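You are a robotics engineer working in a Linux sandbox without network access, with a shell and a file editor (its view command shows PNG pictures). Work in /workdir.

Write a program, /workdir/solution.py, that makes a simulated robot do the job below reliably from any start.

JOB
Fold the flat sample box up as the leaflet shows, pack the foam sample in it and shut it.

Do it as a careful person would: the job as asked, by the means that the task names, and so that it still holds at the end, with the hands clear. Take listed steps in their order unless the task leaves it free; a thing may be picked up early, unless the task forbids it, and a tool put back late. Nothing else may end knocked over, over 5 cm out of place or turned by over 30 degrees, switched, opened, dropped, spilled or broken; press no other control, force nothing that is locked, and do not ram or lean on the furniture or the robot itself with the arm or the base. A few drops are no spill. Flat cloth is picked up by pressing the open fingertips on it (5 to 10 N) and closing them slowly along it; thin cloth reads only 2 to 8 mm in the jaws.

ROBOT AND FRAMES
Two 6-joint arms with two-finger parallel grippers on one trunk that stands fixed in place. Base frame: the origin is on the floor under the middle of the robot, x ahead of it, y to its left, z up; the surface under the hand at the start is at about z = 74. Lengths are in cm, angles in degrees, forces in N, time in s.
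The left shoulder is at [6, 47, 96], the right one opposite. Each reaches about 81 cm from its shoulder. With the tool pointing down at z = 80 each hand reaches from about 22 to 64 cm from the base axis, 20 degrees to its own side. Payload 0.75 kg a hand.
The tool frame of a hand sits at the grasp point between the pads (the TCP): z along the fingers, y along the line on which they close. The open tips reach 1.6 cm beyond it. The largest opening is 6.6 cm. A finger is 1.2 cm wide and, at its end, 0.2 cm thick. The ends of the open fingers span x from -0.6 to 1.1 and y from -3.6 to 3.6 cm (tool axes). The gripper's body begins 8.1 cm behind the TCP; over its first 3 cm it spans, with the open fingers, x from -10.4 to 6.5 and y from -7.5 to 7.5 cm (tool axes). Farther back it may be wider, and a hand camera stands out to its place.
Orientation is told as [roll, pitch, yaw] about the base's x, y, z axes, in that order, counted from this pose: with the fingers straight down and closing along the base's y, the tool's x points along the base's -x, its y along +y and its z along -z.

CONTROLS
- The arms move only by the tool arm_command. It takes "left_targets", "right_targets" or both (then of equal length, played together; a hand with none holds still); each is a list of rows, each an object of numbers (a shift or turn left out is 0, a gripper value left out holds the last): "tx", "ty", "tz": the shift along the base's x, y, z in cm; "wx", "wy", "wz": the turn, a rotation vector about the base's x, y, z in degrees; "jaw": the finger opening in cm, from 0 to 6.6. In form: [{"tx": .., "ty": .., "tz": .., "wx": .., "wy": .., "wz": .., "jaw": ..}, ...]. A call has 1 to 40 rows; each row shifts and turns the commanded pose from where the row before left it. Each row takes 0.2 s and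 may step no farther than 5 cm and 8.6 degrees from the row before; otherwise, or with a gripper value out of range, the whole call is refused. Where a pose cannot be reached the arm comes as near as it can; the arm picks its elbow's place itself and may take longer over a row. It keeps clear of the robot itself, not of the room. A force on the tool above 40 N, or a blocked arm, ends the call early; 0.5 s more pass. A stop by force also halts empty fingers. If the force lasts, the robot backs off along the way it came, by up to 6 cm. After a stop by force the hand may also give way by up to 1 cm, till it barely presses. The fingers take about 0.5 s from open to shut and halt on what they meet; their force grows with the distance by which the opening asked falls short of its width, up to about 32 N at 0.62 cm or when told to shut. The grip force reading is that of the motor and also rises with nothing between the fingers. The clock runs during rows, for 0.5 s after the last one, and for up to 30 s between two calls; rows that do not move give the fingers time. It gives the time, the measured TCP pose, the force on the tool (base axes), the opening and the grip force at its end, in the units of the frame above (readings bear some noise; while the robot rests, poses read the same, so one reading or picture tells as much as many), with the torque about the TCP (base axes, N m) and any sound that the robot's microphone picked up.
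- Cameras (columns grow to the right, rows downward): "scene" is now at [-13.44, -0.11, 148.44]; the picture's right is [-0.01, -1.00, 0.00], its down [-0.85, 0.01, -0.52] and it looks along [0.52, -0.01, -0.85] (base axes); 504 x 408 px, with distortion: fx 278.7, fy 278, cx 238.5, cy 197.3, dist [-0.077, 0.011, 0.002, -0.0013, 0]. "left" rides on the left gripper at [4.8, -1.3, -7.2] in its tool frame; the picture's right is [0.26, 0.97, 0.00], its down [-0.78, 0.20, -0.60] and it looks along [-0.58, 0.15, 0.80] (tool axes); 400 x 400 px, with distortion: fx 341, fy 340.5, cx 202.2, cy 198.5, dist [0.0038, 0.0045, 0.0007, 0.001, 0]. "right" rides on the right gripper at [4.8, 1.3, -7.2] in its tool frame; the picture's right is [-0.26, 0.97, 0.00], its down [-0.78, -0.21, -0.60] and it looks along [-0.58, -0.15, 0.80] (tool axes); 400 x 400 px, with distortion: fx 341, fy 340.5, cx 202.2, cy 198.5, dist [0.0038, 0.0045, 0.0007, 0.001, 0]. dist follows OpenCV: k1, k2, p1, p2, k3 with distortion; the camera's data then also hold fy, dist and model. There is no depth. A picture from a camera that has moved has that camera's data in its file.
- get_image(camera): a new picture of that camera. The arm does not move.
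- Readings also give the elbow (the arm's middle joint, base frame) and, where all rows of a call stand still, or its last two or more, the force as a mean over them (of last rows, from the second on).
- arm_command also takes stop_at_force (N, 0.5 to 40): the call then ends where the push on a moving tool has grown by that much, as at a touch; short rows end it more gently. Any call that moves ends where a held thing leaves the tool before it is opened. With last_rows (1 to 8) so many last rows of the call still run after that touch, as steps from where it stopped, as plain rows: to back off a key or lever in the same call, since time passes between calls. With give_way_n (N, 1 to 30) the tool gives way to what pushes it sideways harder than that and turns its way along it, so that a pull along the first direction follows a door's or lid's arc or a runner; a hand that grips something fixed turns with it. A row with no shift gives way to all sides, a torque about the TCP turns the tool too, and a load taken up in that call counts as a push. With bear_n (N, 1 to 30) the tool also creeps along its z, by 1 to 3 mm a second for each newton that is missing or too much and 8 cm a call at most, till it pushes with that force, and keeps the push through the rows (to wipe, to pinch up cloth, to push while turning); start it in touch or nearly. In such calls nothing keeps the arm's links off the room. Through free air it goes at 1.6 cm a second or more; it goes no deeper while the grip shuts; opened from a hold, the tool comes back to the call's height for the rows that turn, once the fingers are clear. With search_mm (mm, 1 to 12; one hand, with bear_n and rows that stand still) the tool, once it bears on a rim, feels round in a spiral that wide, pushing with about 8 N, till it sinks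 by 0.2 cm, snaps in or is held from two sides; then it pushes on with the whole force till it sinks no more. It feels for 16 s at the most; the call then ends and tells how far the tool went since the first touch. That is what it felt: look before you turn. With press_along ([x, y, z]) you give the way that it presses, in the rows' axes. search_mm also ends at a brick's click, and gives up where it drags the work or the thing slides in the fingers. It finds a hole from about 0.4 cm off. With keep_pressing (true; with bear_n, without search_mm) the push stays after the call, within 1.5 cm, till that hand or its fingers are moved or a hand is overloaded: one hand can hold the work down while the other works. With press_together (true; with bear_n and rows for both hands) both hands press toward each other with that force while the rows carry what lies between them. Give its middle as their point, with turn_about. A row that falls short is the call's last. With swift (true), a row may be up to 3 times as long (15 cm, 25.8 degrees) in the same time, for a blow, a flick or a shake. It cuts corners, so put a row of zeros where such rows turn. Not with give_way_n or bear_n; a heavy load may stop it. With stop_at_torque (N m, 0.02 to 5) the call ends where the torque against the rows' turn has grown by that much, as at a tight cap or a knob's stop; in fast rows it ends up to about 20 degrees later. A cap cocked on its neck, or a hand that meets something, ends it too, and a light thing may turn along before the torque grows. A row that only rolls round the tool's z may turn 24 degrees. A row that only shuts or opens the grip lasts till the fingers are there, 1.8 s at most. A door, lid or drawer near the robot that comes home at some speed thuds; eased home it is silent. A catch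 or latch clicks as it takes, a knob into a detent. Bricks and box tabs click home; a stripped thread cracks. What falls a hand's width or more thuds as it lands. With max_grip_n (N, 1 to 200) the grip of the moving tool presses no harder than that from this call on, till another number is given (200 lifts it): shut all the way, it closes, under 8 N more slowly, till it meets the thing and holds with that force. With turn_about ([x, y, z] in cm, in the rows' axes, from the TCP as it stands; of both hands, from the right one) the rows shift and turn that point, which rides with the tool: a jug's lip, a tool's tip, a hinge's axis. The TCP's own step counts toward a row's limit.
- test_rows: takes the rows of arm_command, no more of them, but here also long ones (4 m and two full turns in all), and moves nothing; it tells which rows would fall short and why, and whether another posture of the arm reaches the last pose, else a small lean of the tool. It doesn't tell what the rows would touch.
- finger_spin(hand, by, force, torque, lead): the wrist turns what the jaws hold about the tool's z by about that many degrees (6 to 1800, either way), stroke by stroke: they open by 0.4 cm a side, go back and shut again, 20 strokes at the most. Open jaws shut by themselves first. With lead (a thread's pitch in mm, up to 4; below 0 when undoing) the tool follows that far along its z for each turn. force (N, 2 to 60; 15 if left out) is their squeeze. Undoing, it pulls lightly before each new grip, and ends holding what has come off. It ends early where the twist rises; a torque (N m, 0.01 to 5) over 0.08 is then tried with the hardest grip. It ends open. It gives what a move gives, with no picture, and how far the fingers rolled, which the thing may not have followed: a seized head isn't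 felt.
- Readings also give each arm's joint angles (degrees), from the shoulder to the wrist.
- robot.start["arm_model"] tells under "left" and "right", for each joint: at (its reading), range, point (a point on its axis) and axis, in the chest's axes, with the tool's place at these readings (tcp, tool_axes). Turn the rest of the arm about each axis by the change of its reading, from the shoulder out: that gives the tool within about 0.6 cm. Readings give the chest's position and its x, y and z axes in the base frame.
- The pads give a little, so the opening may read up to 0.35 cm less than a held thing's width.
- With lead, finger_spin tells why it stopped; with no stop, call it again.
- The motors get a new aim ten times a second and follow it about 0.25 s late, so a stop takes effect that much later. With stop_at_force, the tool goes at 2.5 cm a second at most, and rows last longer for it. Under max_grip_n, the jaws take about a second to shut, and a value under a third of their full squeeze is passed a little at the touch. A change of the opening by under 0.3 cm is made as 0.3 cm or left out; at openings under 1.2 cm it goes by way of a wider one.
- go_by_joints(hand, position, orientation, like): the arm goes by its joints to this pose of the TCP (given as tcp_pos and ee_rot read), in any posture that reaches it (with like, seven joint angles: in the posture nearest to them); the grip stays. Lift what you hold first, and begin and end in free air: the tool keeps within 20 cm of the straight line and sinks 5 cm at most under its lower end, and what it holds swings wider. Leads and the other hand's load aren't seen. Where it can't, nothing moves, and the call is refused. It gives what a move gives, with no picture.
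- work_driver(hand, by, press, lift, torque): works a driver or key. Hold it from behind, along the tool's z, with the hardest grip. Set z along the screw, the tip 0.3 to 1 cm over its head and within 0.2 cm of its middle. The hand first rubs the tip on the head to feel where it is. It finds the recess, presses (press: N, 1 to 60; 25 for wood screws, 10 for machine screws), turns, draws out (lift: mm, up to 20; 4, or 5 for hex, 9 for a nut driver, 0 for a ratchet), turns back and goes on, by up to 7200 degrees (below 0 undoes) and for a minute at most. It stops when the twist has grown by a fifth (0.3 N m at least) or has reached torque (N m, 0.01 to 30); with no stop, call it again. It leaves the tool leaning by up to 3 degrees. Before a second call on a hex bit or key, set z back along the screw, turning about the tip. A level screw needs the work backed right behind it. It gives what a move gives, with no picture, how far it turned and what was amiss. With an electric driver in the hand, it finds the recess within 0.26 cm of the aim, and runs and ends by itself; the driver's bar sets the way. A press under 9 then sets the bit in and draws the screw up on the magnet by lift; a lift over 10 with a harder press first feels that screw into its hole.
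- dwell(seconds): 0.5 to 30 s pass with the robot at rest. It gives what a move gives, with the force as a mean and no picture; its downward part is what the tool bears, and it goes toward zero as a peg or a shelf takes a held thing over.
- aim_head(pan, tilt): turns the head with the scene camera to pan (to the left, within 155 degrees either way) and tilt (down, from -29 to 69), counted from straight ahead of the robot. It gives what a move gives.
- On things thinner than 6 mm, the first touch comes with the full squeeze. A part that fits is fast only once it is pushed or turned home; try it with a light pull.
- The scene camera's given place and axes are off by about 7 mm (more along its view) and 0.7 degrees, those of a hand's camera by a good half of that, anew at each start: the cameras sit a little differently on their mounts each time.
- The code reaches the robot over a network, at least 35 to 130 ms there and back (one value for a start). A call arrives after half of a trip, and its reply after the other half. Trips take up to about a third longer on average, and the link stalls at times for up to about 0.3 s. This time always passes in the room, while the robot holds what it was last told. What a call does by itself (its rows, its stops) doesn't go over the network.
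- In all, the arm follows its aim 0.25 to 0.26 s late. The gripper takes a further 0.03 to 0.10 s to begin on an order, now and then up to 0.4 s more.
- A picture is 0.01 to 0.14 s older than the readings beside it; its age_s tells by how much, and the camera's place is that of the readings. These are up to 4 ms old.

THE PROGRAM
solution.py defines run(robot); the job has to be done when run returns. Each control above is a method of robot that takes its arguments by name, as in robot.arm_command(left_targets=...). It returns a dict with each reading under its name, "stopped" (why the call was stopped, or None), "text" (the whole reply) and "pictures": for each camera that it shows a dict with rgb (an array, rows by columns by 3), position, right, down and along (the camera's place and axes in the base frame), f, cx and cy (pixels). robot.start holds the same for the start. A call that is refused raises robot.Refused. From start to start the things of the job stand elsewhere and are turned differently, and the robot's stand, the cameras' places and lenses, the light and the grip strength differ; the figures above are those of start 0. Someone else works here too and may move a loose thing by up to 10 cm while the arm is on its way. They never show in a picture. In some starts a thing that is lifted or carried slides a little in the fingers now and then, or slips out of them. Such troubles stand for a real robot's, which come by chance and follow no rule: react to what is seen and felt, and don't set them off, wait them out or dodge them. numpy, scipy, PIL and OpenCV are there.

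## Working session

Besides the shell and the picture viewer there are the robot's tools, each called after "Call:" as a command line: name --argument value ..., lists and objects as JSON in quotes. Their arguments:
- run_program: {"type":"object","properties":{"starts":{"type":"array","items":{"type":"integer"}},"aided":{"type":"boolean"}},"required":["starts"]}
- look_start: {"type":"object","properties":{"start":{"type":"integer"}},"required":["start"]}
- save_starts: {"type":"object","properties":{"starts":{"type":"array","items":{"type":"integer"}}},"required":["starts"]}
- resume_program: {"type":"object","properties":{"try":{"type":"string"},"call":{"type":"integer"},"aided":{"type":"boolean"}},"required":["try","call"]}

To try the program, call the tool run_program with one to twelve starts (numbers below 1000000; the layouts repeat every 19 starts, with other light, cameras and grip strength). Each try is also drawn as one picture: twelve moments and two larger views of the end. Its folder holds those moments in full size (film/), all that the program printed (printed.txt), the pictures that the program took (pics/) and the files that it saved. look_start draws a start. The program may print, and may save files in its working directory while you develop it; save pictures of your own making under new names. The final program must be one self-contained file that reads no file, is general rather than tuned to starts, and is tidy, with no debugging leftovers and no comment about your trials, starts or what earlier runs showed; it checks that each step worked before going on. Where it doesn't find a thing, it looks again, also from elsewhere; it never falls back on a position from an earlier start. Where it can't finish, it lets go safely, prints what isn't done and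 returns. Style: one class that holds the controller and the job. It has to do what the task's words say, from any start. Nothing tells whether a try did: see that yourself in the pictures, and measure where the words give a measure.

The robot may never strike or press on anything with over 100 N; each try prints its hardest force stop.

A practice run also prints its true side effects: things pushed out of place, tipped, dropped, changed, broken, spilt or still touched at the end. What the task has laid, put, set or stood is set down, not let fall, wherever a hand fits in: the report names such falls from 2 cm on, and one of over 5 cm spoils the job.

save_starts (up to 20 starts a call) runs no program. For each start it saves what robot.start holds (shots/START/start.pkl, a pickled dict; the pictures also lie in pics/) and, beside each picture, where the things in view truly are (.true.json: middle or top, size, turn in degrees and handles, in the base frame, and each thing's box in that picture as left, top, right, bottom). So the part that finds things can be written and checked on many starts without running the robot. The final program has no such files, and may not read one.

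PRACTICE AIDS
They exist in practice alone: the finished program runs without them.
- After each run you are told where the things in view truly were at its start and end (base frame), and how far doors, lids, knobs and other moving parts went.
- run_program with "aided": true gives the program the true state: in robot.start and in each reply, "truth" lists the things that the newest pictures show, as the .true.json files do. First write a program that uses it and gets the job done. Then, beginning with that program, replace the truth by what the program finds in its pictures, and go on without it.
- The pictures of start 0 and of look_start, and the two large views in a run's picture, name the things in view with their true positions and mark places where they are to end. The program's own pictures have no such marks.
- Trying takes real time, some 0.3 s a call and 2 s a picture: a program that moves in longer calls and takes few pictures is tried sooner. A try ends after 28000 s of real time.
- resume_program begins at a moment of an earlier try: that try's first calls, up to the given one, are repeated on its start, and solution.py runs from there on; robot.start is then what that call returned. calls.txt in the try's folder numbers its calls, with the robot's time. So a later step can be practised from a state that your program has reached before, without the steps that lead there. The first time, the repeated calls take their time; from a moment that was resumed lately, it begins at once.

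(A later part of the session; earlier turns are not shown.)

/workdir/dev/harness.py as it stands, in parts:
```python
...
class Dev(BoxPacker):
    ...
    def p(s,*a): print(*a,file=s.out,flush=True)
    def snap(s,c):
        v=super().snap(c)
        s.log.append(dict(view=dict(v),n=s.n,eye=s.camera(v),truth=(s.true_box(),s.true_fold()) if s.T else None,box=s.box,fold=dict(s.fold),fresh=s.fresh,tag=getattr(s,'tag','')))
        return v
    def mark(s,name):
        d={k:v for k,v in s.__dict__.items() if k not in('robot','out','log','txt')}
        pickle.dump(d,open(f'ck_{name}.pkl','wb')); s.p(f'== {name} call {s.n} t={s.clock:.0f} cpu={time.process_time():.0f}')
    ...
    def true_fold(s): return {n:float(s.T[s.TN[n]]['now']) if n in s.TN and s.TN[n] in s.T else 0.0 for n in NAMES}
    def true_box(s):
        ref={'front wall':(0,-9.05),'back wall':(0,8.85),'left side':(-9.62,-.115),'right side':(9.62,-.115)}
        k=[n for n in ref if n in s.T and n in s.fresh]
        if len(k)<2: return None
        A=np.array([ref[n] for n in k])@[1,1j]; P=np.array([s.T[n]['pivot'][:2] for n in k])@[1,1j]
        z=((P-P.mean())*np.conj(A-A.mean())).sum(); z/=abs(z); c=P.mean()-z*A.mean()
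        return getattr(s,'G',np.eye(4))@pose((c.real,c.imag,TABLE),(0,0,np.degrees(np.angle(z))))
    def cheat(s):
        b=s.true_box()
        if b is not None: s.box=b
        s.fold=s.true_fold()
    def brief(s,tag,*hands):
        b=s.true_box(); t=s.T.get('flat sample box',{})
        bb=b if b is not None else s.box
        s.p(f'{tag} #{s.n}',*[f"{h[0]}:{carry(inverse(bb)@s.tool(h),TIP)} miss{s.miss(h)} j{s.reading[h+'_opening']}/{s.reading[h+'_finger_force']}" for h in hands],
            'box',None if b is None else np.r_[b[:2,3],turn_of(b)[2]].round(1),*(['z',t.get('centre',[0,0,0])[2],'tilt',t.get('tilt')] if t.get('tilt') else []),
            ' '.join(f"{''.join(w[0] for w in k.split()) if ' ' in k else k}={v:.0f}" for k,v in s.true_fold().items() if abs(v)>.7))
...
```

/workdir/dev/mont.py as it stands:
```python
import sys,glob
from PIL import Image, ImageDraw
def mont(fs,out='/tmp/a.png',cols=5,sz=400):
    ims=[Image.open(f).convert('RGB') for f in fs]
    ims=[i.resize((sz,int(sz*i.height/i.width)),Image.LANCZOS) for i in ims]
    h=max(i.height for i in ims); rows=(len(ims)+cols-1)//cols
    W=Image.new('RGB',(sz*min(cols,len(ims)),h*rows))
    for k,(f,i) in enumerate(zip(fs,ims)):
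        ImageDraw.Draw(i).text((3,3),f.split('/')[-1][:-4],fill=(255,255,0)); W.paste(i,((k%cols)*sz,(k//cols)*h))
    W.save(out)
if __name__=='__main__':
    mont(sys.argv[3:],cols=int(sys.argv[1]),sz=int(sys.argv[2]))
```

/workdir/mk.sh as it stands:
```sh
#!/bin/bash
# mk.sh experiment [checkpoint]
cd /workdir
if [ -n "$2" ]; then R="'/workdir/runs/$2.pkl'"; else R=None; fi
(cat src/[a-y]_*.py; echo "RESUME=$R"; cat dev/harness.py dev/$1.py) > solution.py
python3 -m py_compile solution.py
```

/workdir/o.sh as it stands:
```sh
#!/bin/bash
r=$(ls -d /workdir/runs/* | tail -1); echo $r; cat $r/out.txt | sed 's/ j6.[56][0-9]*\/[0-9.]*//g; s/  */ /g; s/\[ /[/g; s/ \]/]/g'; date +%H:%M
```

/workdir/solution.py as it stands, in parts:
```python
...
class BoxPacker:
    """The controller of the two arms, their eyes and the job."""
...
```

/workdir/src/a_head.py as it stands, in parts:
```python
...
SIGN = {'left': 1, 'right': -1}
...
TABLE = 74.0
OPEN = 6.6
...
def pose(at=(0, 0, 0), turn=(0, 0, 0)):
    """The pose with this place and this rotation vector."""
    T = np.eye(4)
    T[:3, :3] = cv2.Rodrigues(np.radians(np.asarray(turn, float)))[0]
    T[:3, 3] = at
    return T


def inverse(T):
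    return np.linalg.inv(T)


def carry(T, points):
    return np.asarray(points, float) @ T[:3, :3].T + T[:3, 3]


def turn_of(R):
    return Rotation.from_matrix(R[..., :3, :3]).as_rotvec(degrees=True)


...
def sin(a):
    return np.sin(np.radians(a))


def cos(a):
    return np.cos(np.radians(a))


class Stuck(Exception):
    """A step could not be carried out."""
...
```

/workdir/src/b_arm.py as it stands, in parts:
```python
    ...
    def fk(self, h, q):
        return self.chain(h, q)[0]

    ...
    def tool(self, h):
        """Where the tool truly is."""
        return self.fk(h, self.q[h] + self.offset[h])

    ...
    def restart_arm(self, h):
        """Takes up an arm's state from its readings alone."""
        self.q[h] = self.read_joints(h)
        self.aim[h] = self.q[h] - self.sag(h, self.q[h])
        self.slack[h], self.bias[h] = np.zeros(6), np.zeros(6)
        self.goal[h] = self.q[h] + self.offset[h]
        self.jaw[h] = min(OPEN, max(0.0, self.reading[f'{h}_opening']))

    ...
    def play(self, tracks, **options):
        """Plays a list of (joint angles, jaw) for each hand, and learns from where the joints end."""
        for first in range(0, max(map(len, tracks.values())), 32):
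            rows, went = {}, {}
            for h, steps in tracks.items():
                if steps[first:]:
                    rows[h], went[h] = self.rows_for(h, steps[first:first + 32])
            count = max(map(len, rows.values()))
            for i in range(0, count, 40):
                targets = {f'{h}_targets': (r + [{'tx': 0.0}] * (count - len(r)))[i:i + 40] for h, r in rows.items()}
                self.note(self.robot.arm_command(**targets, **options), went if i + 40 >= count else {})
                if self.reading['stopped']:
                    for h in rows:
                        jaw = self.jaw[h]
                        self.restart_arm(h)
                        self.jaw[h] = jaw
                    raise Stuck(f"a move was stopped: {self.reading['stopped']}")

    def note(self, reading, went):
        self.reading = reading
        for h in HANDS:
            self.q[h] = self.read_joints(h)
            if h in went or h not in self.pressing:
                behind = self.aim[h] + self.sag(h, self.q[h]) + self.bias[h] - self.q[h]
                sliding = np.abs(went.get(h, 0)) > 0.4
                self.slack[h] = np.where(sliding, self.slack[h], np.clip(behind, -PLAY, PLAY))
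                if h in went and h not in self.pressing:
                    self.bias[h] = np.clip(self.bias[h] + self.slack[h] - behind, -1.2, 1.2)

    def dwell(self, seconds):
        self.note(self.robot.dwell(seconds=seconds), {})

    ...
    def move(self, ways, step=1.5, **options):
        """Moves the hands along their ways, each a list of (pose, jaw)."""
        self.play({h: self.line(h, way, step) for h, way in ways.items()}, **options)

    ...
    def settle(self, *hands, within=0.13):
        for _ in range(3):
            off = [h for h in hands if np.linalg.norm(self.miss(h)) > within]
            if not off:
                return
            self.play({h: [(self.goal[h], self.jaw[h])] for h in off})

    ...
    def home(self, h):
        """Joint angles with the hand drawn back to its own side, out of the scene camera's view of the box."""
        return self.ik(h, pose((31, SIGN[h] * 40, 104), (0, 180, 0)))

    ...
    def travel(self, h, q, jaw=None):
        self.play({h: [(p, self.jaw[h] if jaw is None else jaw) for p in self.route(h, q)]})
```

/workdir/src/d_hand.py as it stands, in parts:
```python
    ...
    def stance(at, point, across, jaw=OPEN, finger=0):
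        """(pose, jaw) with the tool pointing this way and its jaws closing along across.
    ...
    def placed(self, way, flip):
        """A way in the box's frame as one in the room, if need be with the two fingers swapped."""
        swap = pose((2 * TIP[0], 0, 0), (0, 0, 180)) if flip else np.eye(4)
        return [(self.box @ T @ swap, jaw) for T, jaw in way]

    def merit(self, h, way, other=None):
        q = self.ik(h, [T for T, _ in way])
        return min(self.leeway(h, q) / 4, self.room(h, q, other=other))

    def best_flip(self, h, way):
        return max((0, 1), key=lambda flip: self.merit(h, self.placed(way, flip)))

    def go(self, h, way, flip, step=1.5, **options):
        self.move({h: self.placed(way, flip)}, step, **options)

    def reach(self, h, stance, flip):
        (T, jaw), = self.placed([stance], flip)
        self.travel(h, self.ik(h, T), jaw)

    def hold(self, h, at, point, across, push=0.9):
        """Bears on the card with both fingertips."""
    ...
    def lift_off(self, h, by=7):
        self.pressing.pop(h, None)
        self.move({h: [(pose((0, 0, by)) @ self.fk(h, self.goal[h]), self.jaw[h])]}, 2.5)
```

```bash
cd /workdir && cat dev/lay.py dev/util.py; python3 dev/lay.py; ls -t /tmp/*.png | head
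```

```text
import sys,json; sys.path.insert(0,'dev')
from util import *
from flat import truthbox
ims=[]
for n in range(19):
    s=pickle.load(open(f'shots/{n}/start.pkl','rb')); T=json.load(open(f'shots/{n}/pics/000_scene.true.json'))['things']
    c,B=truthbox(T); D={t['name']:t for t in T}; L=D.get('leaflet for the sample box',{}); F=D.get('foam sample',{})
    print(n,'box',c[:2].round(1),round(np.degrees(np.arctan2(B[1,0],B[0,0]))),'foam',F.get('centre'),F.get('yaw'),F.get('size'),'leaf',L.get('centre'),L.get('yaw'),L.get('size'),L.get('tilt'),[k for k in D if 'box' not in k and 'foam' not in k], s['head pan, tilt'])
    p=s['pictures']['scene']; X,Y=np.meshgrid(np.arange(90,10,-.4),np.arange(80,-70,-.4),indexing='ij')
    u=proj(p,np.stack([X,Y,74+0*X],-1)).astype('f4'); im=cv2.remap(p['rgb'],u[...,0],u[...,1],1)
    for x in (20,40,60): im[int((90-x)/.4),::4]=255
    for y in (-40,-20,0,20,40): im[::4,int((80-y)/.4)]=255
    cv2.putText(im,str(n),(3,15),0,.6,(255,255,0),2); ims.append(im)
ims.append(0*im)
cv2.imwrite('/tmp/a.png',np.vstack([np.hstack(ims[i:i+4]) for i in range(0,20,4)])[...,::-1])
import numpy as np, pickle, cv2
from scipy.spatial.transform import Rotation as Rot
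np.set_printoptions(precision=2,suppress=True,linewidth=200)
R0=np.diag([-1.,1,-1])
def rpy(v): return Rot.from_euler('xyz',v,degrees=True).as_matrix()@R0
def pics(run):
    L=pickle.load(open(run+'/log.pkl','rb')); out=[]; last=None
    for o in L:
        if 'left_tcp_pos' in o: last=o
        for c,p in o.get('pictures',{}).items(): out.append((c,p,last,o))
    return out
def campose(p):
    R=np.array([p['right'],p['down'],p['along']],float); u,s,v=np.linalg.svd(R); return u@v,np.array(p['position'],float)
def proj(p,X,pose=None):
    R,t=pose or campose(p); Y=(np.asarray(X,float)-t)@R.T
    x=Y[...,0]/Y[...,2]; y=Y[...,1]/Y[...,2]; r=x*x+y*y; k1,k2,p1,p2,k3=p['dist']
    k=1+k1*r+k2*r*r
    return np.stack([p['f']*(x*k+2*p1*x*y+p2*(r+2*x*x))+p['cx'],p['fy']*(y*k+p1*(r+2*y*y)+2*p2*x*y)+p['cy']],-1)
def rays(p,uv,pose=None):
    R,t=pose or campose(p); K=np.array([[p['f'],0,p['cx']],[0,p['fy'],p['cy']],[0,0,1]])
    n=cv2.undistortPoints(np.asarray(uv,float).reshape(-1,1,2),K,np.array(p['dist'],float)).reshape(-1,2)
    return np.c_[n,np.ones(len(n))]@R
def onplane(p,uv,z,pose=None):
    R,t=pose or campose(p); d=rays(p,uv,(R,t)); return t+d*((z-t[2])/d[:,2])[:,None]
0 box [31.5  1.6] -12 foam [34.4, -22.8, 75.8] 118.0 [11.0, 5.6, 3.4] leaf [61.8, 8.8, 87.3] -92.0 [42.0, 19.3, 26.5] 0 [] [-0.9, 58.5]
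1 box [40.9 18.5] 31 foam [46.0, -14.0, 75.7] -79.0 [11.0, 5.6, 3.4] leaf None None None None [] [5.8, 49.7]
2 box [30.5 10. ] 8 foam [43.5, -16.6, 75.7] -27.0 [11.0, 5.6, 3.4] leaf [63.7, 19.7, 87.3] -93.0 [42.0, 19.3, 26.5] 0 [] [1.0, 66.0]
3 box [32.1  6.5] 14 foam [33.4, -19.2, 75.7] -160.0 [11.0, 5.6, 3.4] leaf [59.8, 8.3, 87.3] -92.0 [42.0, 19.3, 26.5] 0 [] [-19.5, 50.6]
4 box [36.1  4.3] 10 foam [36.8, -24.4, 75.7] 47.0 [11.0, 5.6, 3.4] leaf None None None None [] [-15.7, 60.6]
5 box [32.  28.6] -6 foam [38.2, -4.1, 75.7] 107.0 [11.0, 5.6, 3.4] leaf [61.3, 31.2, 87.3] -95.0 [42.0, 19.3, 26.5] 0 [] [13.1, 53.3]
6 box [27.3 14.7] 10 foam [35.4, -12.2, 75.7] -176.0 [11.0, 5.6, 3.4] leaf [60.1, 24.4, 87.3] -94.0 [42.0, 19.3, 26.5] 0 [] [-8.5, 67.2]
7 box [34.2 19.1] 17 foam [37.7, -7.3, 75.7] -173.0 [11.0, 5.6, 3.4] leaf [65.1, 32.9, 87.3] -83.0 [42.0, 19.3, 26.5] 0 [] [-0.4, 62.1]
8 box [35.3 11.3] 61 foam [56.3, -8.9, 75.7] 170.0 [11.0, 5.6, 3.4] leaf [61.0, 33.6, 87.3] -44.0 [42.0, 19.3, 26.5] 0 [] [-6.5, 57.2]
9 box [35.4 13.6] 2 foam [39.8, -20.0, 75.7] -135.0 [11.0, 5.6, 3.4] leaf None None None None [] [7.6, 62.7]
10 box [32.6 22.9] 12 foam [39.5, -5.2, 75.7] 98.0 [11.0, 5.6, 3.4] leaf [67.3, 20.8, 87.3] -87.0 [42.0, 19.3, 26.5] 0 [] [8.1, 51.1]
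11 box [45.9 21.5] 2 foam [44.0, -7.1, 75.7] -152.0 [11.0, 5.6, 3.4] leaf None None None None [] [2.7, 50.6]
12 box [29.6 12.7] -10 foam [33.2, -11.8, 75.8] -87.0 [11.0, 5.6, 3.4] leaf [60.9, 13.1, 87.3] -88.0 [42.0, 19.3, 26.5] 0 [] [-10.2, 54.4]
13 box [40.2 16.5] -3 foam [46.0, -15.2, 75.7] 17.0 [11.0, 5.6, 3.4] leaf None None None None [] [-7.2, 60.6]
14 box [39.9 11.4] 6 foam [37.8, -12.0, 75.8] -169.0 [11.0, 5.6, 3.4] leaf [65.5, 31.3, 87.3] -92.0 [42.0, 19.3, 26.5] 0 [] [9.3, 57.0]
15 box [35.2 24.3] -8 foam [35.6, -9.3, 75.7] -56.0 [11.0, 5.6, 3.4] leaf None None None None [] [11.0, 51.8]
16 box [26.8  8.1] 30 foam [38.3, -15.2, 75.7] 40.0 [11.0, 5.6, 3.4] leaf [60.6, 19.9, 87.3] -90.0 [42.0, 19.3, 26.5] 0 [] [-13.3, 61.0]
17 box [35.8  1.7] 15 foam [33.1, -18.4, 75.9] -139.0 [11.0, 5.6, 3.4] leaf [65.4, 16.6, 87.3] -85.0 [42.0, 19.3, 26.5] 0 [] [-12.0, 64.4]
18 box [46.6  9.1] 2 foam [50.0, -20.4, 75.7] 99.0 [11.0, 5.6, 3.4] leaf None None None None [] [-5.7, 49.8]
/tmp/a.png
/tmp/s0.png
/tmp/all.png
```

View /tmp/a.png

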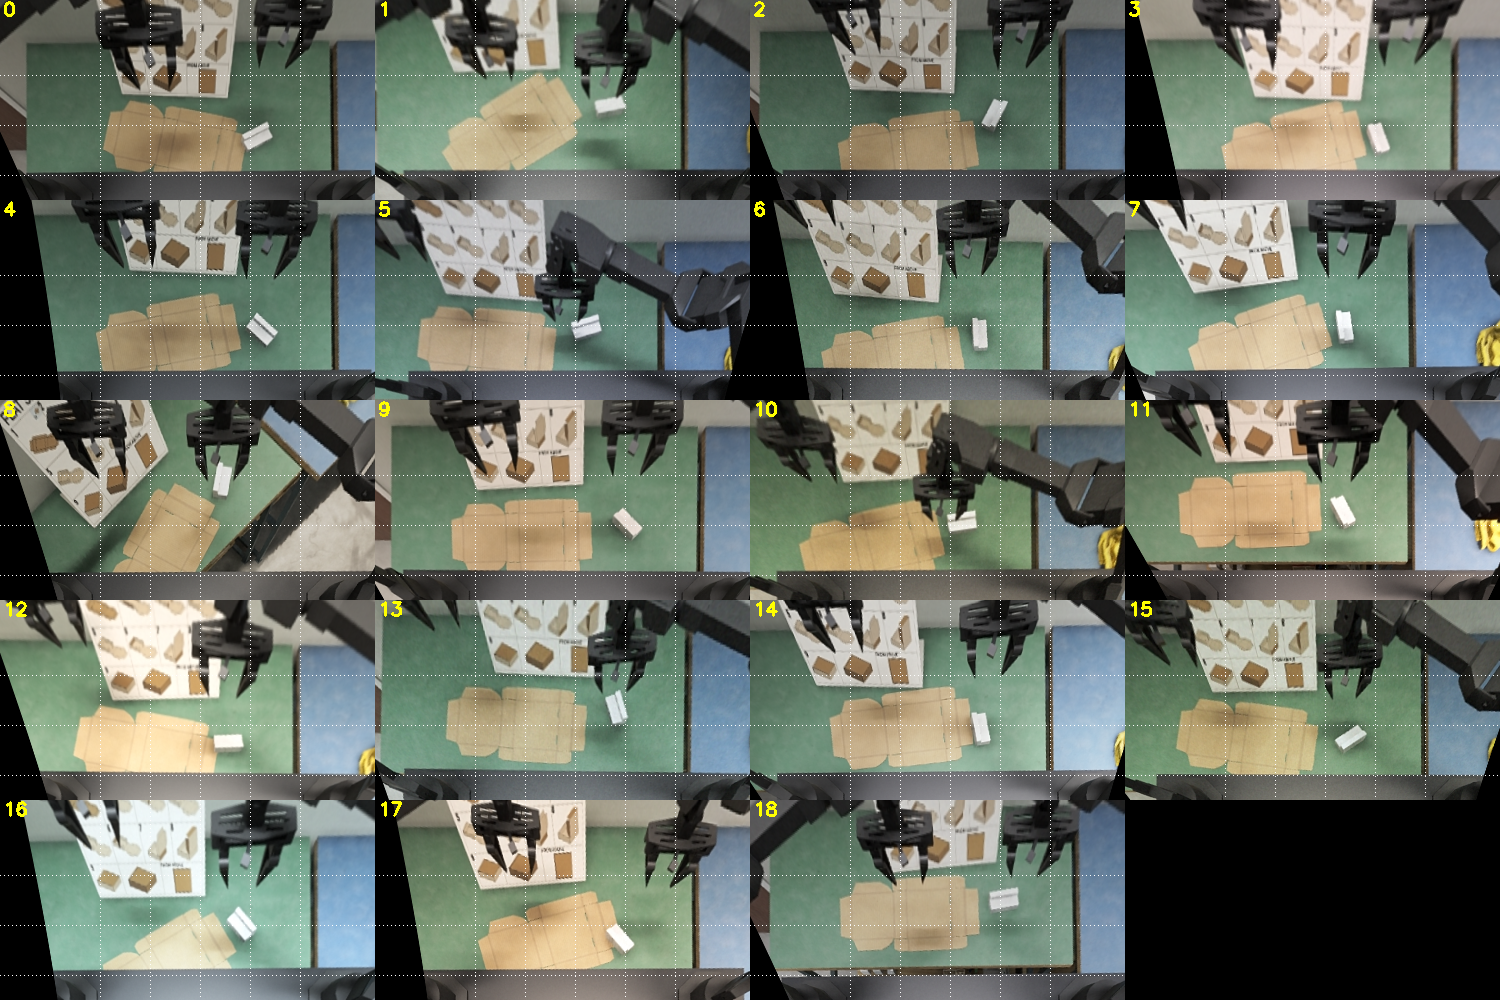

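```bash
cd /workdir && cat > dev/x4.py <<'EOF'
def side(d,h,s,y,chisel=25,pre=1.0,lean=20,over=150):
    name='far side' if s>0 else 'near side'
    across=np.array([s*cos(chisel),0,-sin(chisel)]); point=np.array([-s*sin(chisel)*cos(lean),-SIGN[h]*sin(lean),-cos(chisel)*cos(lean)])
    sole=0.48*sin(lean)+0.2*max(0,sin(chisel))
    S=lambda u,z:d.stance((s*(9.62+u),y,z+sole),point,across,OPEN,1)
    up=np.array([0,-SIGN[h]*sin(lean),-cos(lean)])
    V=lambda r,a:d.stance((s*(9.62+r*cos(a)),y,r*sin(a)+sole),up,(s,0,0),OPEN,1)
    arc=lambda r,a:S(r*cos(a),r*sin(a))
    L=5.16
    flip=d.best_flip(h,[S(L+.8,0),arc(4,90),V(4,over)]); d.p('flip',flip,np.array([d.merit(h,d.placed([w],flip)) for w in [S(L+.8,0),arc(4,90),V(4,over)]]))
    d.reach(h,S(L+.8,5),flip)
    for k in range(4):
        d.go(h,[S(L+.8,.8)],flip); d.settle(h); d.cheat()
        if d.fold[name]>4: break
        d.pressing[h]=.4; d.go(h,[S(L+.8,0)],flip,.5); d.go(h,[S(L-pre,0)],flip,.5); d.brief('in',h)
        d.pressing.pop(h)
        d.go(h,[S(L-pre-.1,1.2),S(L-pre-.45,2.2)],flip,1.5); d.brief('  up',h)
        d.go(h,[S(L+1.2,2.2)],flip,1.5); d.brief('  out',h)
    d.pressing[h]=.3; d.go(h,[S(L+.8,0)],flip,.5); d.brief('down',h); d.go(h,[S(L-.6,0)],flip,.5); d.brief('under',h); d.pressing.pop(h)
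    d.go(h,[arc(L-1,a) for a in (10,20,35)],flip,1); d.brief('35',h)
    d.go(h,[arc(4,a) for a in (55,70,90)],flip,1); d.brief('90',h)
    d.go(h,[V(4,a) for a in (110,130,over-2)],flip,1); d.brief('over',h); d.snap('scene')
    d.dwell(5); d.brief('held',h)
    d.go(h,[V(4,110),V(4.5,70),V(8,75)],flip,2); d.brief('free',h)
def main(d):
    d.G=d.box@inverse(d.true_box())
    d.hold('right',(-2,-3),np.array([0,sin(25),-cos(25)]),(1,0,0),1.2); d.brief('hold','right')
    side(d,'left',1,3)
    d.lift_off('right'); d.travel('right',d.home('right')); d.snap('scene'); d.cheat(); d.mark('far')
    h='left'; up=np.array([0,-sin(20),-cos(20)])
    P=lambda z,j,dx=0:d.stance((9.62+dx,2,z),up,(1,0,0),j)
    flip=d.best_flip(h,[P(2,3)])
    d.go(h,[P(8,4),P(2.5,4)],flip); d.settle(h); d.go(h,[P(2.5,0)],flip); d.brief('pinch',h)
    for z in (1,2,4,7):
        d.go(h,[P(2.5+z,0,-z*z/48)],flip,1); d.snap('scene'); d.brief(f'lift {z}',h)
    d.go(h,[P(2.5,0)],flip,1); d.snap('scene'); d.brief('down',h)
EOF
./mk.sh x4 010_start4/ck_cal
```

```text
(no output)
```

Call:
resume_program --try "010_start4" --call 36 --aided true

```text
start 4: the program ran to its end; ended at 170 s after 54 calls; force stops 0; side effects: none; picture: runs/015_start4/film.png
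truly, at the start (base frame, cm): flat sample box middle [36.2, 4.1, 74.1], turned 10.0 degrees; foam sample middle [36.8, -24.4, 75.7], turned 47.0 degrees; flat sample box inside top [36.2, 4.3, 74.2], turned 10.0 degrees; flat sample box inner wall middle [39.2, -12.8, 74.1], turned to -0.0 degrees (shut 90.0, open 0.0); flat sample box left front ear middle [26.2, -9.5, 74.1], turned to -0.0 degrees (shut 90.0, open 0.0); flat sample box wall top middle [38.7, -10.0, 74.1], turned to -0.0 degrees (shut 90.0, open 0.0); flat sample box front wall middle [38.2, -7.3, 74.1], turned to -0.0 degrees (shut 90.0, open 0.0); flat sample box back wall middle [34.1, 15.5, 74.1], turned to -0.0 degrees (shut 90.0, open 0.0); flat sample box left back ear middle [22.2, 13.3, 74.1], turned to 0.0 degrees (shut 90.0, open 0.0); flat sample box lid middle [32.1, 26.5, 74.1], turned to 0.0 degrees (shut 90.0, open 0.0); flat sample box right back ear middle [46.1, 17.6, 74.1], turned to 0.0 degrees (shut 90.0, open 0.0); flat sample box left side middle [24.2, 2.0, 74.1], turned to 0.0 degrees (shut 90.0, open 0.0); flat sample box left lid wing middle [20.9, 24.9, 74.1], turned to 0.0 degrees (shut 90.0, open 0.0); flat sample box right side middle [48.2, 6.3, 74.1], turned to 0.0 degrees (shut 90.0, open 0.0); flat sample box right front ear middle [50.2, -5.2, 74.1], turned to -0.0 degrees (shut 90.0, open 0.0); flat sample box right lid wing middle [43.2, 28.9, 74.1], turned to 0.0 degrees (shut 90.0, open 0.0)
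truly, at the end (base frame, cm): flat sample box middle [36.1, 4.3, 74.1], turned 12.0 degrees; foam sample middle [36.8, -24.4, 75.7], turned 47.0 degrees; flat sample box inside top [36.1, 4.5, 74.2], turned 12.0 degrees; flat sample box right side middle [48.0, 6.8, 74.1], turned to 0.9 degrees (shut 90.0, open 0.0); flat sample box right back ear middle [45.7, 18.1, 74.1], turned to 0.0 degrees (shut 90.0, open 0.0); flat sample box back wall middle [33.7, 15.7, 74.1], turned to 0.0 degrees (shut 90.0, open 0.0); flat sample box right front ear middle [50.3, -4.6, 74.1], turned to 0.0 degrees (shut 90.0, open 0.0); flat sample box front wall middle [38.4, -7.0, 74.1], turned to 0.0 degrees (shut 90.0, open 0.0); flat sample box wall top middle [39.0, -9.8, 74.1], turned to -0.0 degrees (shut 90.0, open 0.0); flat sample box right lid wing middle [42.5, 29.3, 74.1], turned to 0.0 degrees (shut 90.0, open 0.0); flat sample box left side middle [24.1, 1.9, 74.1], turned to 0.0 degrees (shut 90.0, open 0.0); flat sample box lid middle [31.5, 26.7, 74.1], turned to -0.0 degrees (shut 90.0, open 0.0); flat sample box inner wall middle [39.5, -12.5, 74.1], turned to -0.0 degrees (shut 90.0, open 0.0); flat sample box left back ear middle [21.8, 13.2, 74.1], turned to 0.0 degrees (shut 90.0, open 0.0); leaflet for the sample box middle [70.5, 5.5, 87.3], turned -93.0 degrees; flat sample box left front ear middle [26.5, -9.5, 74.1], turned to 0.0 degrees (shut 90.0, open 0.0)
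truly, parts that move: flat sample box inner wall turns from 90 (shut) to 0 (open) degrees: -0 at the start, -0 to -0 on the way, -0 at the end; flat sample box left front ear turns from 90 (shut) to 0 (open) degrees: -0 at the start, -0 to -0 on the way, 0 at the end; flat sample box wall top turns from 90 (shut) to 0 (open) degrees: -0 at the start, -0 to -0 on the way, -0 at the end; flat sample box front wall turns from 90 (shut) to 0 (open) degrees: -0 at the start, -0 to -0 on the way, 0 at the end; flat sample box back wall turns from 90 (shut) to 0 (open) degrees: -0 at the start, -0 to -0 on the way, 0 at the end; flat sample box left back ear turns from 90 (shut) to 0 (open) degrees: 0 at the start, 0 to 0 on the way, 0 at the end; flat sample box lid turns from 90 (shut) to 0 (open) degrees: 0 at the start, 0 to 0 on the way, -0 at the end; flat sample box right back ear turns from 90 (shut) to 0 (open) degrees: 0 at the start, 0 to 0 on the way, 0 at the end
```

```bash
cd /workdir && ./o.sh
```

```text
/workdir/runs/015_start4
hold #41 r:[-2.13 -3.04 0.36] miss[0.14 -0. 0.01] box [35.6 4.2 9.4] 
flip 1 [2.34 5.78 2.23]
in #47 l:[11.83 3.39 1.65] miss[-0.91 -0.64 -0.01] box [35.7 4.3 9.7] 
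 up #48 l:[10.26 3.04 3.81] miss[0.14 -0.1 0.04] box [35.7 4.3 9.7] 
 out #49 l:[13.2 2.87 4.25] miss[-0.18 0. -0.4] box [35.7 4.3 9.7] 
in #52 l:[11.83 3.15 1.61] miss[-0.9 -0.46 0.03] box [35.6 4.4 10.] 
 up #53 l:[10.17 2.86 3.44] miss[0.33 -0.01 0.4] box [35.5 4.4 10.2] 
 out #54 l:[13.31 2.68 4.19] miss[-0.2 0.02 -0.34] box [35.5 4.4 10.4] 
in #57 l:[11.87 3.23 1.64] miss[-0.98 -0.48 0.01] box [35.5 4.4 10.6] 
 up #58 l:[10.39 2.93 3.65] miss[-0.02 0. 0.2] box [35.5 4.4 10.6] 
 out #59 l:[13.11 2.92 3.96] miss[-0.09 -0.01 -0.12] box [35.5 4.4 10.6] 
in #65 l:[11.84 3.36 1.63] miss[-0.9 -0.64 0.01] box [35.5 4.5 10.8] 
 up #66 l:[10.13 2.9 3.54] miss[0.31 0.01 0.3] box [35.4 4.5 10.8] 
 out #67 l:[13.07 2.81 4.15] miss[0. 0.01 -0.31] box [35.4 4.5 11.] 
down #68 l:[12.74 2.77 1.62] miss[-0.08 0.03 0.02] box [35.4 4.5 11.] 
under #69 l:[11.92 2.9 1.67] miss[-0.63 -0.19 -0.02] box [35.4 4.5 11.] 
35 #70 l:[10.13 2.86 3.8] miss[-0.01 -0.03 0.23] box [35.4 4.5 11.] fs=1
90 #71 l:[6.61 2.86 5.72] miss[0.1 0.02 -0.08] box [35.4 4.5 11.] fs=1
over #72 l:[3.07 2.79 2.5] miss[-0.07 0.08 -0.14] box [35.4 4.5 11.] fs=1
held #74 l:[2.92 2.84 2.31] miss[0.03 0.04 0.06] box [35.5 4.5 11.] fs=1
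free #75 l:[8.37 2.9 7.97] miss[0.03 -0.04 0.] box [35.5 4.5 10.9] fs=1
== far call 78 t=160 cpu=1
pinch #80 l:[9.58 2.04 2.38] miss[0.05 -0.03 0.12] j0.0/26.4 box [35.5 4.3 10.9] fs=1
lift 1 #82 l:[9.67 1.95 3.5] miss[-0.08 0.04 0.] j0.0/25.9 box [35.5 4.3 10.9] fs=1
lift 2 #84 l:[9.63 1.97 4.59] miss[-0.1 0.01 -0.09] j0.0/25.8 box [35.5 4.3 10.9] fs=1
lift 4 #86 l:[9.18 1.91 6.54] miss[0.09 0.11 -0.04] j0.0/26.3 box [35.5 4.3 10.9] fs=1
lift 7 #88 l:[8.55 2. 9.56] miss[0.05 0.01 -0.06] j0.0/26.1 box [35.5 4.3 10.9] fs=1
down #90 l:[9.67 1.87 2.61] miss[-0.08 0.12 -0.11] j0.0/25.8 box [35.5 4.3 10.9] fs=1
end 90 170.2
19:15
```

```bash
cd /workdir && cat > dev/x3.py <<'EOF'
def side(d,h,s,y,chisel,pre,lean,flip,press=.4,step=1.5,rise=.95,pic=False):
    across=np.array([s*cos(chisel),0,-sin(chisel)]); point=np.array([-s*sin(chisel)*cos(lean),-SIGN[h]*sin(lean),-cos(chisel)*cos(lean)])
    sole=0.48*abs(sin(lean))+0.2*max(0,sin(chisel))
    S=lambda u,z:d.stance((s*(9.62+u),y,z+sole),point,across,OPEN,1)
    L=5.16
    def tip():
        T=inverse(d.true_box())@d.tool(h); j=d.reading[h+'_opening']
        P=carry(T,[(x,(-1 if flip else 1)*j/2,1.6) for x in (-.18,.78)]); return P[P[:,2].argmin()][::2]
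    if flip!=getattr(d,'fl',None): d.reach(h,S(L+1.5,3),flip); d.fl=flip
    d.go(h,[S(L+.8,.8)],flip); d.settle(h); d.cheat()
    d.pressing[h]=press; d.go(h,[S(L+.8,0)],flip,.5); t0=tip(); F0=np.array(d.reading[h+'_force']); d.go(h,[S(L-pre,0)],flip,.5); t1=tip(); F=np.array(d.reading[h+'_force'])
    if pic: d.snap(h)
    d.pressing[h]=0
    d.go(h,[S(L-pre,rise)],flip,step); a=d.true_fold()['far side']
    if pic: d.snap(h)
    d.p('c',chisel,'pre',pre,'lean',lean,'flip',flip,'|',t0,t1,(F-F0).round(0),'|',tip(),round(a,1),'yaw',turn_of(d.true_box())[2].round(1))
    if a>2:
        d.pressing[h]=.4; d.go(h,[S(L-pre,0)],flip,.5); d.go(h,[S(L+1.,0)],flip)
    d.pressing.pop(h); d.go(h,[S(L+1.,1.5)],flip)
    if d.true_fold()['far side']>.8: d.p('      left at',d.true_fold()['far side'])
def main(d):
    d.G=d.box@inverse(d.true_box())
    h='left'
    d.hold('right',(-2,-3),np.array([0,sin(25),-cos(25)]),(1,0,0),1.6); d.brief('hold','right')
    for flip in (1,0):
        for ch,pre,lean in ((5,.7,20),(10,.7,20),(10,1.1,20),(18,1,20),(6,.8,5),(12,.8,0),(40,.8,20)):
            side(d,h,1,1.5,ch,pre,lean,flip,pic=ch==18)
EOF
./mk.sh x3 010_start4/ck_cal
```

```text
(no output)
```

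Call:
resume_program --try "010_start4" --call 36 --aided true

```text
start 4: the program ran to its end; ended at 226 s after 123 calls; force stops 0; side effects: sample box is still touched; picture: runs/016_start4/film.png
truly, at the start (base frame, cm): flat sample box middle [36.2, 4.1, 74.1], turned 10.0 degrees; foam sample middle [36.8, -24.4, 75.7], turned 47.0 degrees; flat sample box inside top [36.2, 4.3, 74.2], turned 10.0 degrees; flat sample box inner wall middle [39.2, -12.8, 74.1], turned to -0.0 degrees (shut 90.0, open 0.0); flat sample box left front ear middle [26.2, -9.5, 74.1], turned to -0.0 degrees (shut 90.0, open 0.0); flat sample box wall top middle [38.7, -10.0, 74.1], turned to -0.0 degrees (shut 90.0, open 0.0); flat sample box front wall middle [38.2, -7.3, 74.1], turned to -0.0 degrees (shut 90.0, open 0.0); flat sample box back wall middle [34.1, 15.5, 74.1], turned to -0.0 degrees (shut 90.0, open 0.0); flat sample box left back ear middle [22.2, 13.3, 74.1], turned to 0.0 degrees (shut 90.0, open 0.0); flat sample box lid middle [32.1, 26.5, 74.1], turned to 0.0 degrees (shut 90.0, open 0.0); flat sample box right back ear middle [46.1, 17.6, 74.1], turned to 0.0 degrees (shut 90.0, open 0.0); flat sample box left side middle [24.2, 2.0, 74.1], turned to 0.0 degrees (shut 90.0, open 0.0); flat sample box left lid wing middle [20.9, 24.9, 74.1], turned to 0.0 degrees (shut 90.0, open 0.0); flat sample box right side middle [48.2, 6.3, 74.1], turned to 0.0 degrees (shut 90.0, open 0.0); flat sample box right front ear middle [50.2, -5.2, 74.1], turned to -0.0 degrees (shut 90.0, open 0.0); flat sample box right lid wing middle [43.2, 28.9, 74.1], turned to 0.0 degrees (shut 90.0, open 0.0)
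truly, at the end (base frame, cm): flat sample box middle [35.9, 4.4, 74.1], turned 11.0 degrees; foam sample middle [36.8, -24.4, 75.7], turned 47.0 degrees; flat sample box inside top [35.9, 4.5, 74.2], turned 11.0 degrees; flat sample box right side middle [47.9, 6.8, 74.1], turned to 0.0 degrees (shut 90.0, open 0.0); flat sample box front wall middle [38.2, -7.0, 74.1], turned to 0.0 degrees (shut 90.0, open 0.0); flat sample box left side middle [24.0, 2.0, 74.1], turned to 0.0 degrees (shut 90.0, open 0.0); flat sample box wall top middle [38.8, -9.8, 74.1], turned to -0.0 degrees (shut 90.0, open 0.0); flat sample box right back ear middle [45.6, 18.0, 74.1], turned to 0.2 degrees (shut 90.0, open 0.0); flat sample box left front ear middle [26.3, -9.5, 74.1], turned to 0.0 degrees (shut 90.0, open 0.0); flat sample box inner wall middle [39.3, -12.5, 74.1], turned to -0.0 degrees (shut 90.0, open 0.0); flat sample box back wall middle [33.6, 15.7, 74.1], turned to 0.0 degrees (shut 90.0, open 0.0); flat sample box right front ear middle [50.2, -4.6, 74.1], turned to 0.1 degrees (shut 90.0, open 0.0); flat sample box left back ear middle [21.7, 13.2, 74.1], turned to 0.0 degrees (shut 90.0, open 0.0); leaflet for the sample box middle [70.5, 5.5, 87.3], turned -93.0 degrees; flat sample box right lid wing middle [42.5, 29.3, 74.1], turned to 0.0 degrees (shut 90.0, open 0.0); flat sample box lid middle [31.4, 26.7, 74.1], turned to -0.0 degrees (shut 90.0, open 0.0)
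truly, parts that move: flat sample box inner wall turns from 90 (shut) to 0 (open) degrees: -0 at the start, -0 to -0 on the way, -0 at the end; flat sample box left front ear turns from 90 (shut) to 0 (open) degrees: -0 at the start, -0 to -0 on the way, 0 at the end; flat sample box wall top turns from 90 (shut) to 0 (open) degrees: -0 at the start, -0 to -0 on the way, -0 at the end; flat sample box front wall turns from 90 (shut) to 0 (open) degrees: -0 at the start, -0 to -0 on the way, 0 at the end; flat sample box back wall turns from 90 (shut) to 0 (open) degrees: -0 at the start, -0 to -0 on the way, 0 at the end; flat sample box left back ear turns from 90 (shut) to 0 (open) degrees: 0 at the start, 0 to 0 on the way, 0 at the end; flat sample box lid turns from 90 (shut) to 0 (open) degrees: 0 at the start, 0 to 0 on the way, -0 at the end; flat sample box right back ear turns from 90 (shut) to 0 (open) degrees: 0 at the start, 0 to 0.2 on the way, 0.2 at the end
```

```bash
cd /workdir && ./o.sh; ls runs/016*/pics
```

```text
/workdir/runs/016_start4
hold #43 r:[-1.88 -2.85 0.39] miss[-0.07 -0.15 -0.02] box [35.6 4.1 9.4] 
c 5 pre 0.7 lean 20 flip 1 | [15.55 0.] [14.82 0.15] [28. -18. -11.] | [14.55 1.07] -0.0 yaw 9.6
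c 10 pre 0.7 lean 20 flip 1 | [15.54 0.05] [14.79 0.07] [23. -12. -14.] | [14.79 0.83] 8.5 yaw 10.2
c 10 pre 1.1 lean 20 flip 1 | [15.44 0.12] [14.77 0.52] [17. -7. -9.] | [13.79 1.2] 0.0 yaw 10.5
c 18 pre 1 lean 20 flip 1 | [15.41 0.06] [14.86 0.09] [15. -6. -17.] | [13.72 0.74] 0.3 yaw 10.5
c 6 pre 0.8 lean 5 flip 1 | [15.48 -0.03] [14.83 0.05] [17. -7. -13.] | [14.75 0.89] 10.6 yaw 10.5
c 12 pre 0.8 lean 0 flip 1 | [15.46 0.01] [14.84 0.11] [21. -16. -12.] | [14.75 1.06] 12.2 yaw 10.9
c 40 pre 0.8 lean 20 flip 1 | [15.87 0.18] [14.89 0.07] [17. -10. -7.] | [14.83 0.25] 1.9 yaw 10.7
 left at 1.2
c 5 pre 0.7 lean 20 flip 0 | [14.11 0.32] [12.74 0.32] [25. -14. -9.] | [12.58 1.21] 0.0 yaw 10.7
c 10 pre 0.7 lean 20 flip 0 | [13.79 0.33] [13.03 0.38] [22. -11. -11.] | [12.69 1.21] 0.0 yaw 10.7
c 10 pre 1.1 lean 20 flip 0 | [13.96 0.32] [12.57 0.36] [24. -14. -12.] | [12.22 1.15] 0.0 yaw 10.7
c 18 pre 1 lean 20 flip 0 | [13.91 0.38] [12.45 0.39] [25. -13. -10.] | [12.27 1.26] 0.0 yaw 10.7
c 6 pre 0.8 lean 5 flip 0 | [14.05 0.24] [13.03 0.29] [27. -19. -11.] | [12.7 1.09] 0.0 yaw 10.7
c 12 pre 0.8 lean 0 flip 0 | [14.53 2.31] [12.62 1.87] [13. -12. -8.] | [12.84 3.12] 0.0 yaw 10.5
c 40 pre 0.8 lean 20 flip 0 | [15.18 2.22] [13.8 1.48] [16. -10. -8.] | [13.59 1.54] 0.0 yaw 10.5
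end 159 226.2
19:19
051_scene.json
051_scene.png
088_left.json
088_left.png
090_left.json
090_left.png
158_left.json
158_left.png
160_left.json
160_left.png
```

```bash
cd /workdir && sed -n 1,3p runs/016*/texts.txt | cut -c1-1200; grep -n -i "short\|stopp\|could not\|limit" runs/016*/texts.txt | cut -c1-300 | head -20; grep "joint angles" runs/016*/texts.txt | head -0; awk 'NR>=1' runs/016*/calls.txt | sed -n 100,112p | cut -c1-200
```

```text
1 start taken
37 arm_command clock: 100.9
left_tcp_pos: [30.96, 40.46, 104.53]
1126:left hand out of reach, approached as far as the arm can: row 4 (row 4: joint 2 at its end (1 is at the shoulder); short by 0.3 cm and 6.0 degrees)
1215:left hand out of reach, approached as far as the arm can: row 2 (row 2: joint 2 at its end (1 is at the shoulder); short by 0.8 cm and 0.0 degrees)
2296:left hand out of reach, approached as far as the arm can: row 2 (row 2: joint 2 at its end (1 is at the shoulder); short by 2.2 cm and 2.0 degrees)
2381:left hand out of reach, approached as far as the arm can: row 2 (row 2: joint 2 at its end (1 is at the shoulder); short by 0.4 cm and 3.0 degrees)
100 172.3 s arm_command
101 173.5 s arm_command
102 174.5 s arm_command
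103 175.3 s arm_command
104 176.1 s arm_command
105 176.9 s arm_command
106 178.0 s arm_command
107 179.3 s arm_command
108 180.1 s arm_command
109 181.2 s arm_command
110 182.0 s arm_command
111 182.8 s arm_command
112 183.6 s arm_command
```

```bash
cd /workdir && python3 dev/mont.py 2 700 runs/016*/pics/088_left.png runs/016*/pics/090_left.png
```

```text
(no output)
```

View /tmp/a.png

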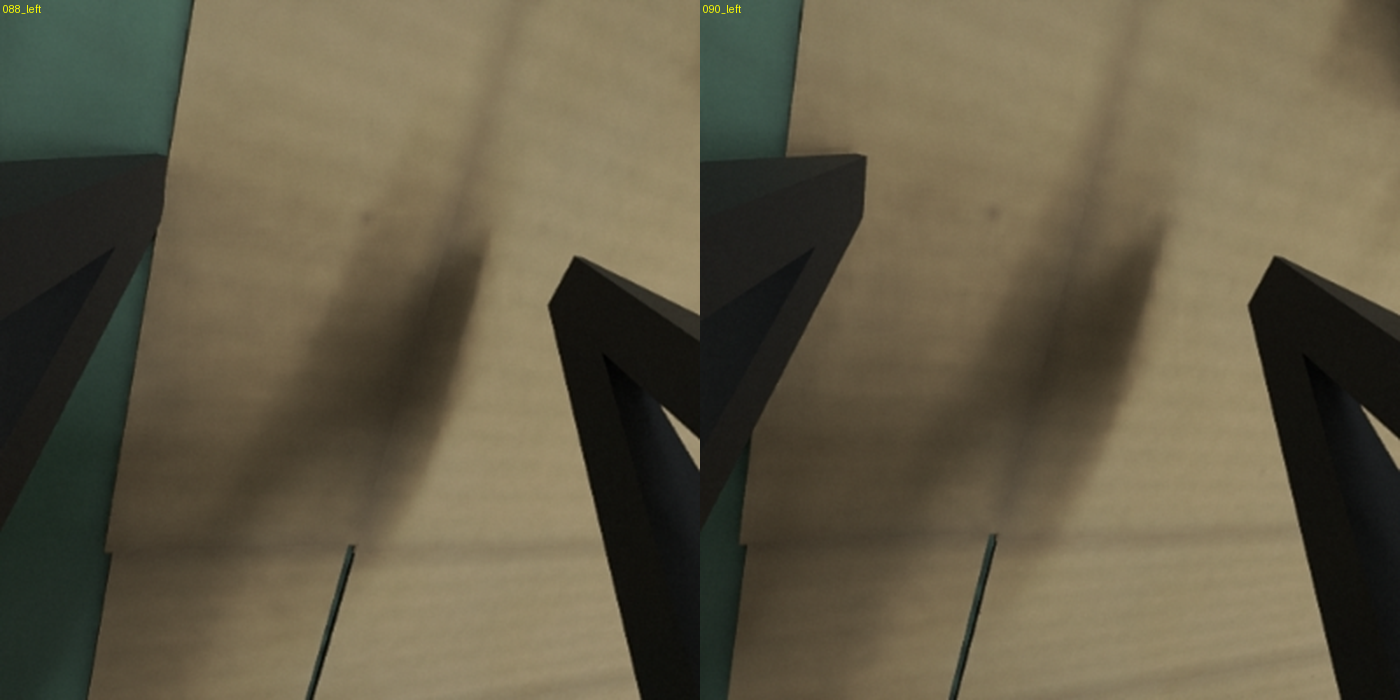

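```bash
cd /workdir && sed -n '1124,1146p;1213,1232p' runs/016*/texts.txt | cut -c1-260; grep -n "arm_command" runs/016*/texts.txt | awk -F: '$1>1100 && $1<1250' | cut -c1-60; python3 -c "
import pickle,numpy as np
s=pickle.load(open('shots/4/start.pkl','rb')); print(np.array(s['arm_model']['left']['range']).T)
import sys; sys.path.insert(0,'.')
import solution as S
class R: start=s
b=S.BoxPacker(R); print(b.links)"
```

```text
left_joint angles: [33.7, 70.1, 0.0, 28.5, 23.3, 92.5, 135.7]
left_elbow: [31.07, 30.21, 100.6]
left hand out of reach, approached as far as the arm can: row 4 (row 4: joint 2 at its end (1 is at the shoulder); short by 0.3 cm and 6.0 degrees)
right_tcp_pos: [34.38, 1.06, 75.45]
right_ee_rot: [5.7, 24.9, -73.9]
right_force: [-0.8, -1.7, 15.8]
right_moment: [0.0, 0.08, 0.26]
right_opening: 6.57
right_finger_force: 0.1
right_joint angles: [53.9, 46.0, 0.0, 83.5, 29.3, 33.7, 106.8]
right_elbow: [21.21, -26.2, 112.6]
left joints allow a turn about the tool's z of: [310.0, -40.0]
chest position: [-0.02, -0.01, 95.99]
chest axes: [[1.0, 0.0, 0.0002], [0.0, 1.0, 0.0], [-0.0002, 0.0, 1.0]]
head pan, tilt: [0.0, 56.0]
93 arm_command clock: 159.6
left_tcp_pos: [48.54, 10.22, 77.19]
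left_ee_rot: [26.8, 7.8, 106.7]
left_force: [5.0, -3.4, 0.2]
left_moment: [0.17, 0.18, -0.09]
left_opening: 6.61
left_finger_force: 0.0
left_joint angles: [32.3, 70.2, 0.0, 30.9, 24.9, 91.8, 135.0]
left_joint angles: [32.2, 70.2, 0.0, 31.5, 25.0, 91.4, 134.8]
left_elbow: [31.62, 30.9, 100.61]
left hand out of reach, approached as far as the arm can: row 2 (row 2: joint 2 at its end (1 is at the shoulder); short by 0.8 cm and 0.0 degrees)
right_tcp_pos: [34.38, 1.06, 75.45]
right_ee_rot: [5.7, 24.9, -73.9]
right_force: [-1.7, -0.4, 15.7]
right_moment: [0.04, 0.08, 0.24]
right_opening: 6.57
right_finger_force: 0.0
right_joint angles: [53.9, 46.0, 0.0, 83.5, 29.3, 33.7, 106.8]
right_elbow: [21.21, -26.2, 112.6]
left joints allow a turn about the tool's z of: [310.0, -40.0]
chest position: [-0.02, -0.01, 95.99]
chest axes: [[1.0, 0.0, 0.0002], [0.0, 1.0, 0.0], [-0.0002, 0.0, 1.0]]
head pan, tilt: [0.0, 56.0]
97 arm_command clock: 163.5
left_tcp_pos: [47.38, 10.18, 76.74]
left_ee_rot: [26.5, 7.6, 107.1]
left_force: [19.8, -11.0, -4.0]
left_moment: [0.1, 0.08, -0.05]
1117:92 arm_command clock: 158.8
1139:93 arm_command clock: 159.6
1160:94 arm_command clock: 160.4
1183:95 arm_command clock: 161.1
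1206:96 arm_command clock: 162.1
1228:97 arm_command clock: 163.5
1249:98 arm_command clock: 164.2
[[-175. -104.    0.    2. -175. -105. -175.]
 [ 175.   70.    0.  178.  175.  126.  175.]]
{'left': (array([ 6.  , 46.99, 95.99]), np.float64(30.586156999531667), np.float64(29.999708331915496), np.float64(19.98117113684781), np.float64(11.235246896093306)), 'right': (array([  6.  , -47.01,  95.99]), np.float64(30.586122670256845), np.float64(29.99528296249262), np.float64(19.971745041432907), np.float64(11.224363177906055))}
```

```bash
cd /workdir && python3 - <<'EOF'
import re
s=open('src/b_arm.py').read()
old=s[s.index("                if self.reading['stopped']:"):s.index("    def note(")]
new='''                trouble = self.reading['stopped'] or ('short by' in self.reading['text'] and 'out of reach')
                if trouble:
                    for h in rows:
                        jaw = self.jaw[h]
                        self.restart_arm(h)
                        self.jaw[h] = jaw
                    raise Stuck(f'a move ended early: {trouble}')

'''
s=s.replace(old,new); open('src/b_arm.py','w').write(s)
EOF
cat > dev/x3.py <<'EOF'
def side(d,h,s,y,chisel,pre,lean,flip,press=.4,step=1.5,rise=1.6,byjaw=False):
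    across=np.array([s*cos(chisel),0,-sin(chisel)]); point=np.array([-s*sin(chisel)*cos(lean),-SIGN[h]*sin(lean),-cos(chisel)*cos(lean)])
    sole=0.48*abs(sin(lean))+0.2*max(0,sin(chisel))
    S=lambda u,z,j=OPEN:d.stance((s*(9.62+u),y,z+sole),point,across,j,1)
    L=5.16
    def tip():
        T=inverse(d.true_box())@d.tool(h); j=d.reading[h+'_opening']
        P=carry(T,[(x,(-1 if flip else 1)*j/2,1.6) for x in (-.18,.78)]); return P[P[:,2].argmin()][::2]
    if flip!=getattr(d,'fl',None): d.reach(h,S(L+1.5,3),flip); d.fl=flip
    d.go(h,[S(L+.6,.8)],flip); d.settle(h); d.cheat()
    d.pressing[h]=press; d.go(h,[S(L+.6,0)],flip,.5); t0=tip(); d.go(h,[S(L-pre,0)],flip,.5); t1=tip()
    d.pressing[h]=0
    d.go(h,[S(L-pre-.25,rise)],flip,step); a=d.true_fold()['far side']; t2=tip()
    d.pressing.pop(h); d.go(h,[S(L+.8,rise+.3)],flip); b=d.true_fold()['far side']
    d.p('c',chisel,'pre',pre,'lean',lean,'pr',press,'st',step,'|',t0[1].round(2),t1,t2,round(a),round(b,1))
    if b>.6:
        d.go(h,[S(L-1,2)],flip); d.pressing[h]=.2; d.go(h,[S(L-1,.1)],flip); d.pressing.pop(h); d.go(h,[S(L-1,1)],flip)
        if d.true_fold()['far side']>.6: d.p('      left at',d.true_fold()['far side'])
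def main(d):
    d.G=d.box@inverse(d.true_box())
    h='left'
    d.hold('right',(-1,-2),np.array([0,sin(25),-cos(25)]),(1,0,0),1.6); d.brief('hold','right')
    B=pose((30,8,TABLE),(0,0,10)); T=B@inverse(d.box)@d.fk('right',d.goal['right'])
    d.move({'right':[(T,OPEN)]},.8); d.brief('dragged','right'); d.cheat(); d.mark('dragged')
    for flip in (1,0):
        d.p('flip',flip)
        for ch,lean in ((6,0),(12,0),(20,0),(10,10)):
            for pre in (.3,.55,.8):
                side(d,h,1,-1,ch,pre,lean,flip)
    d.brief('end')
EOF
./mk.sh x3 010_start4/ck_cal
```

```text
(no output)
```

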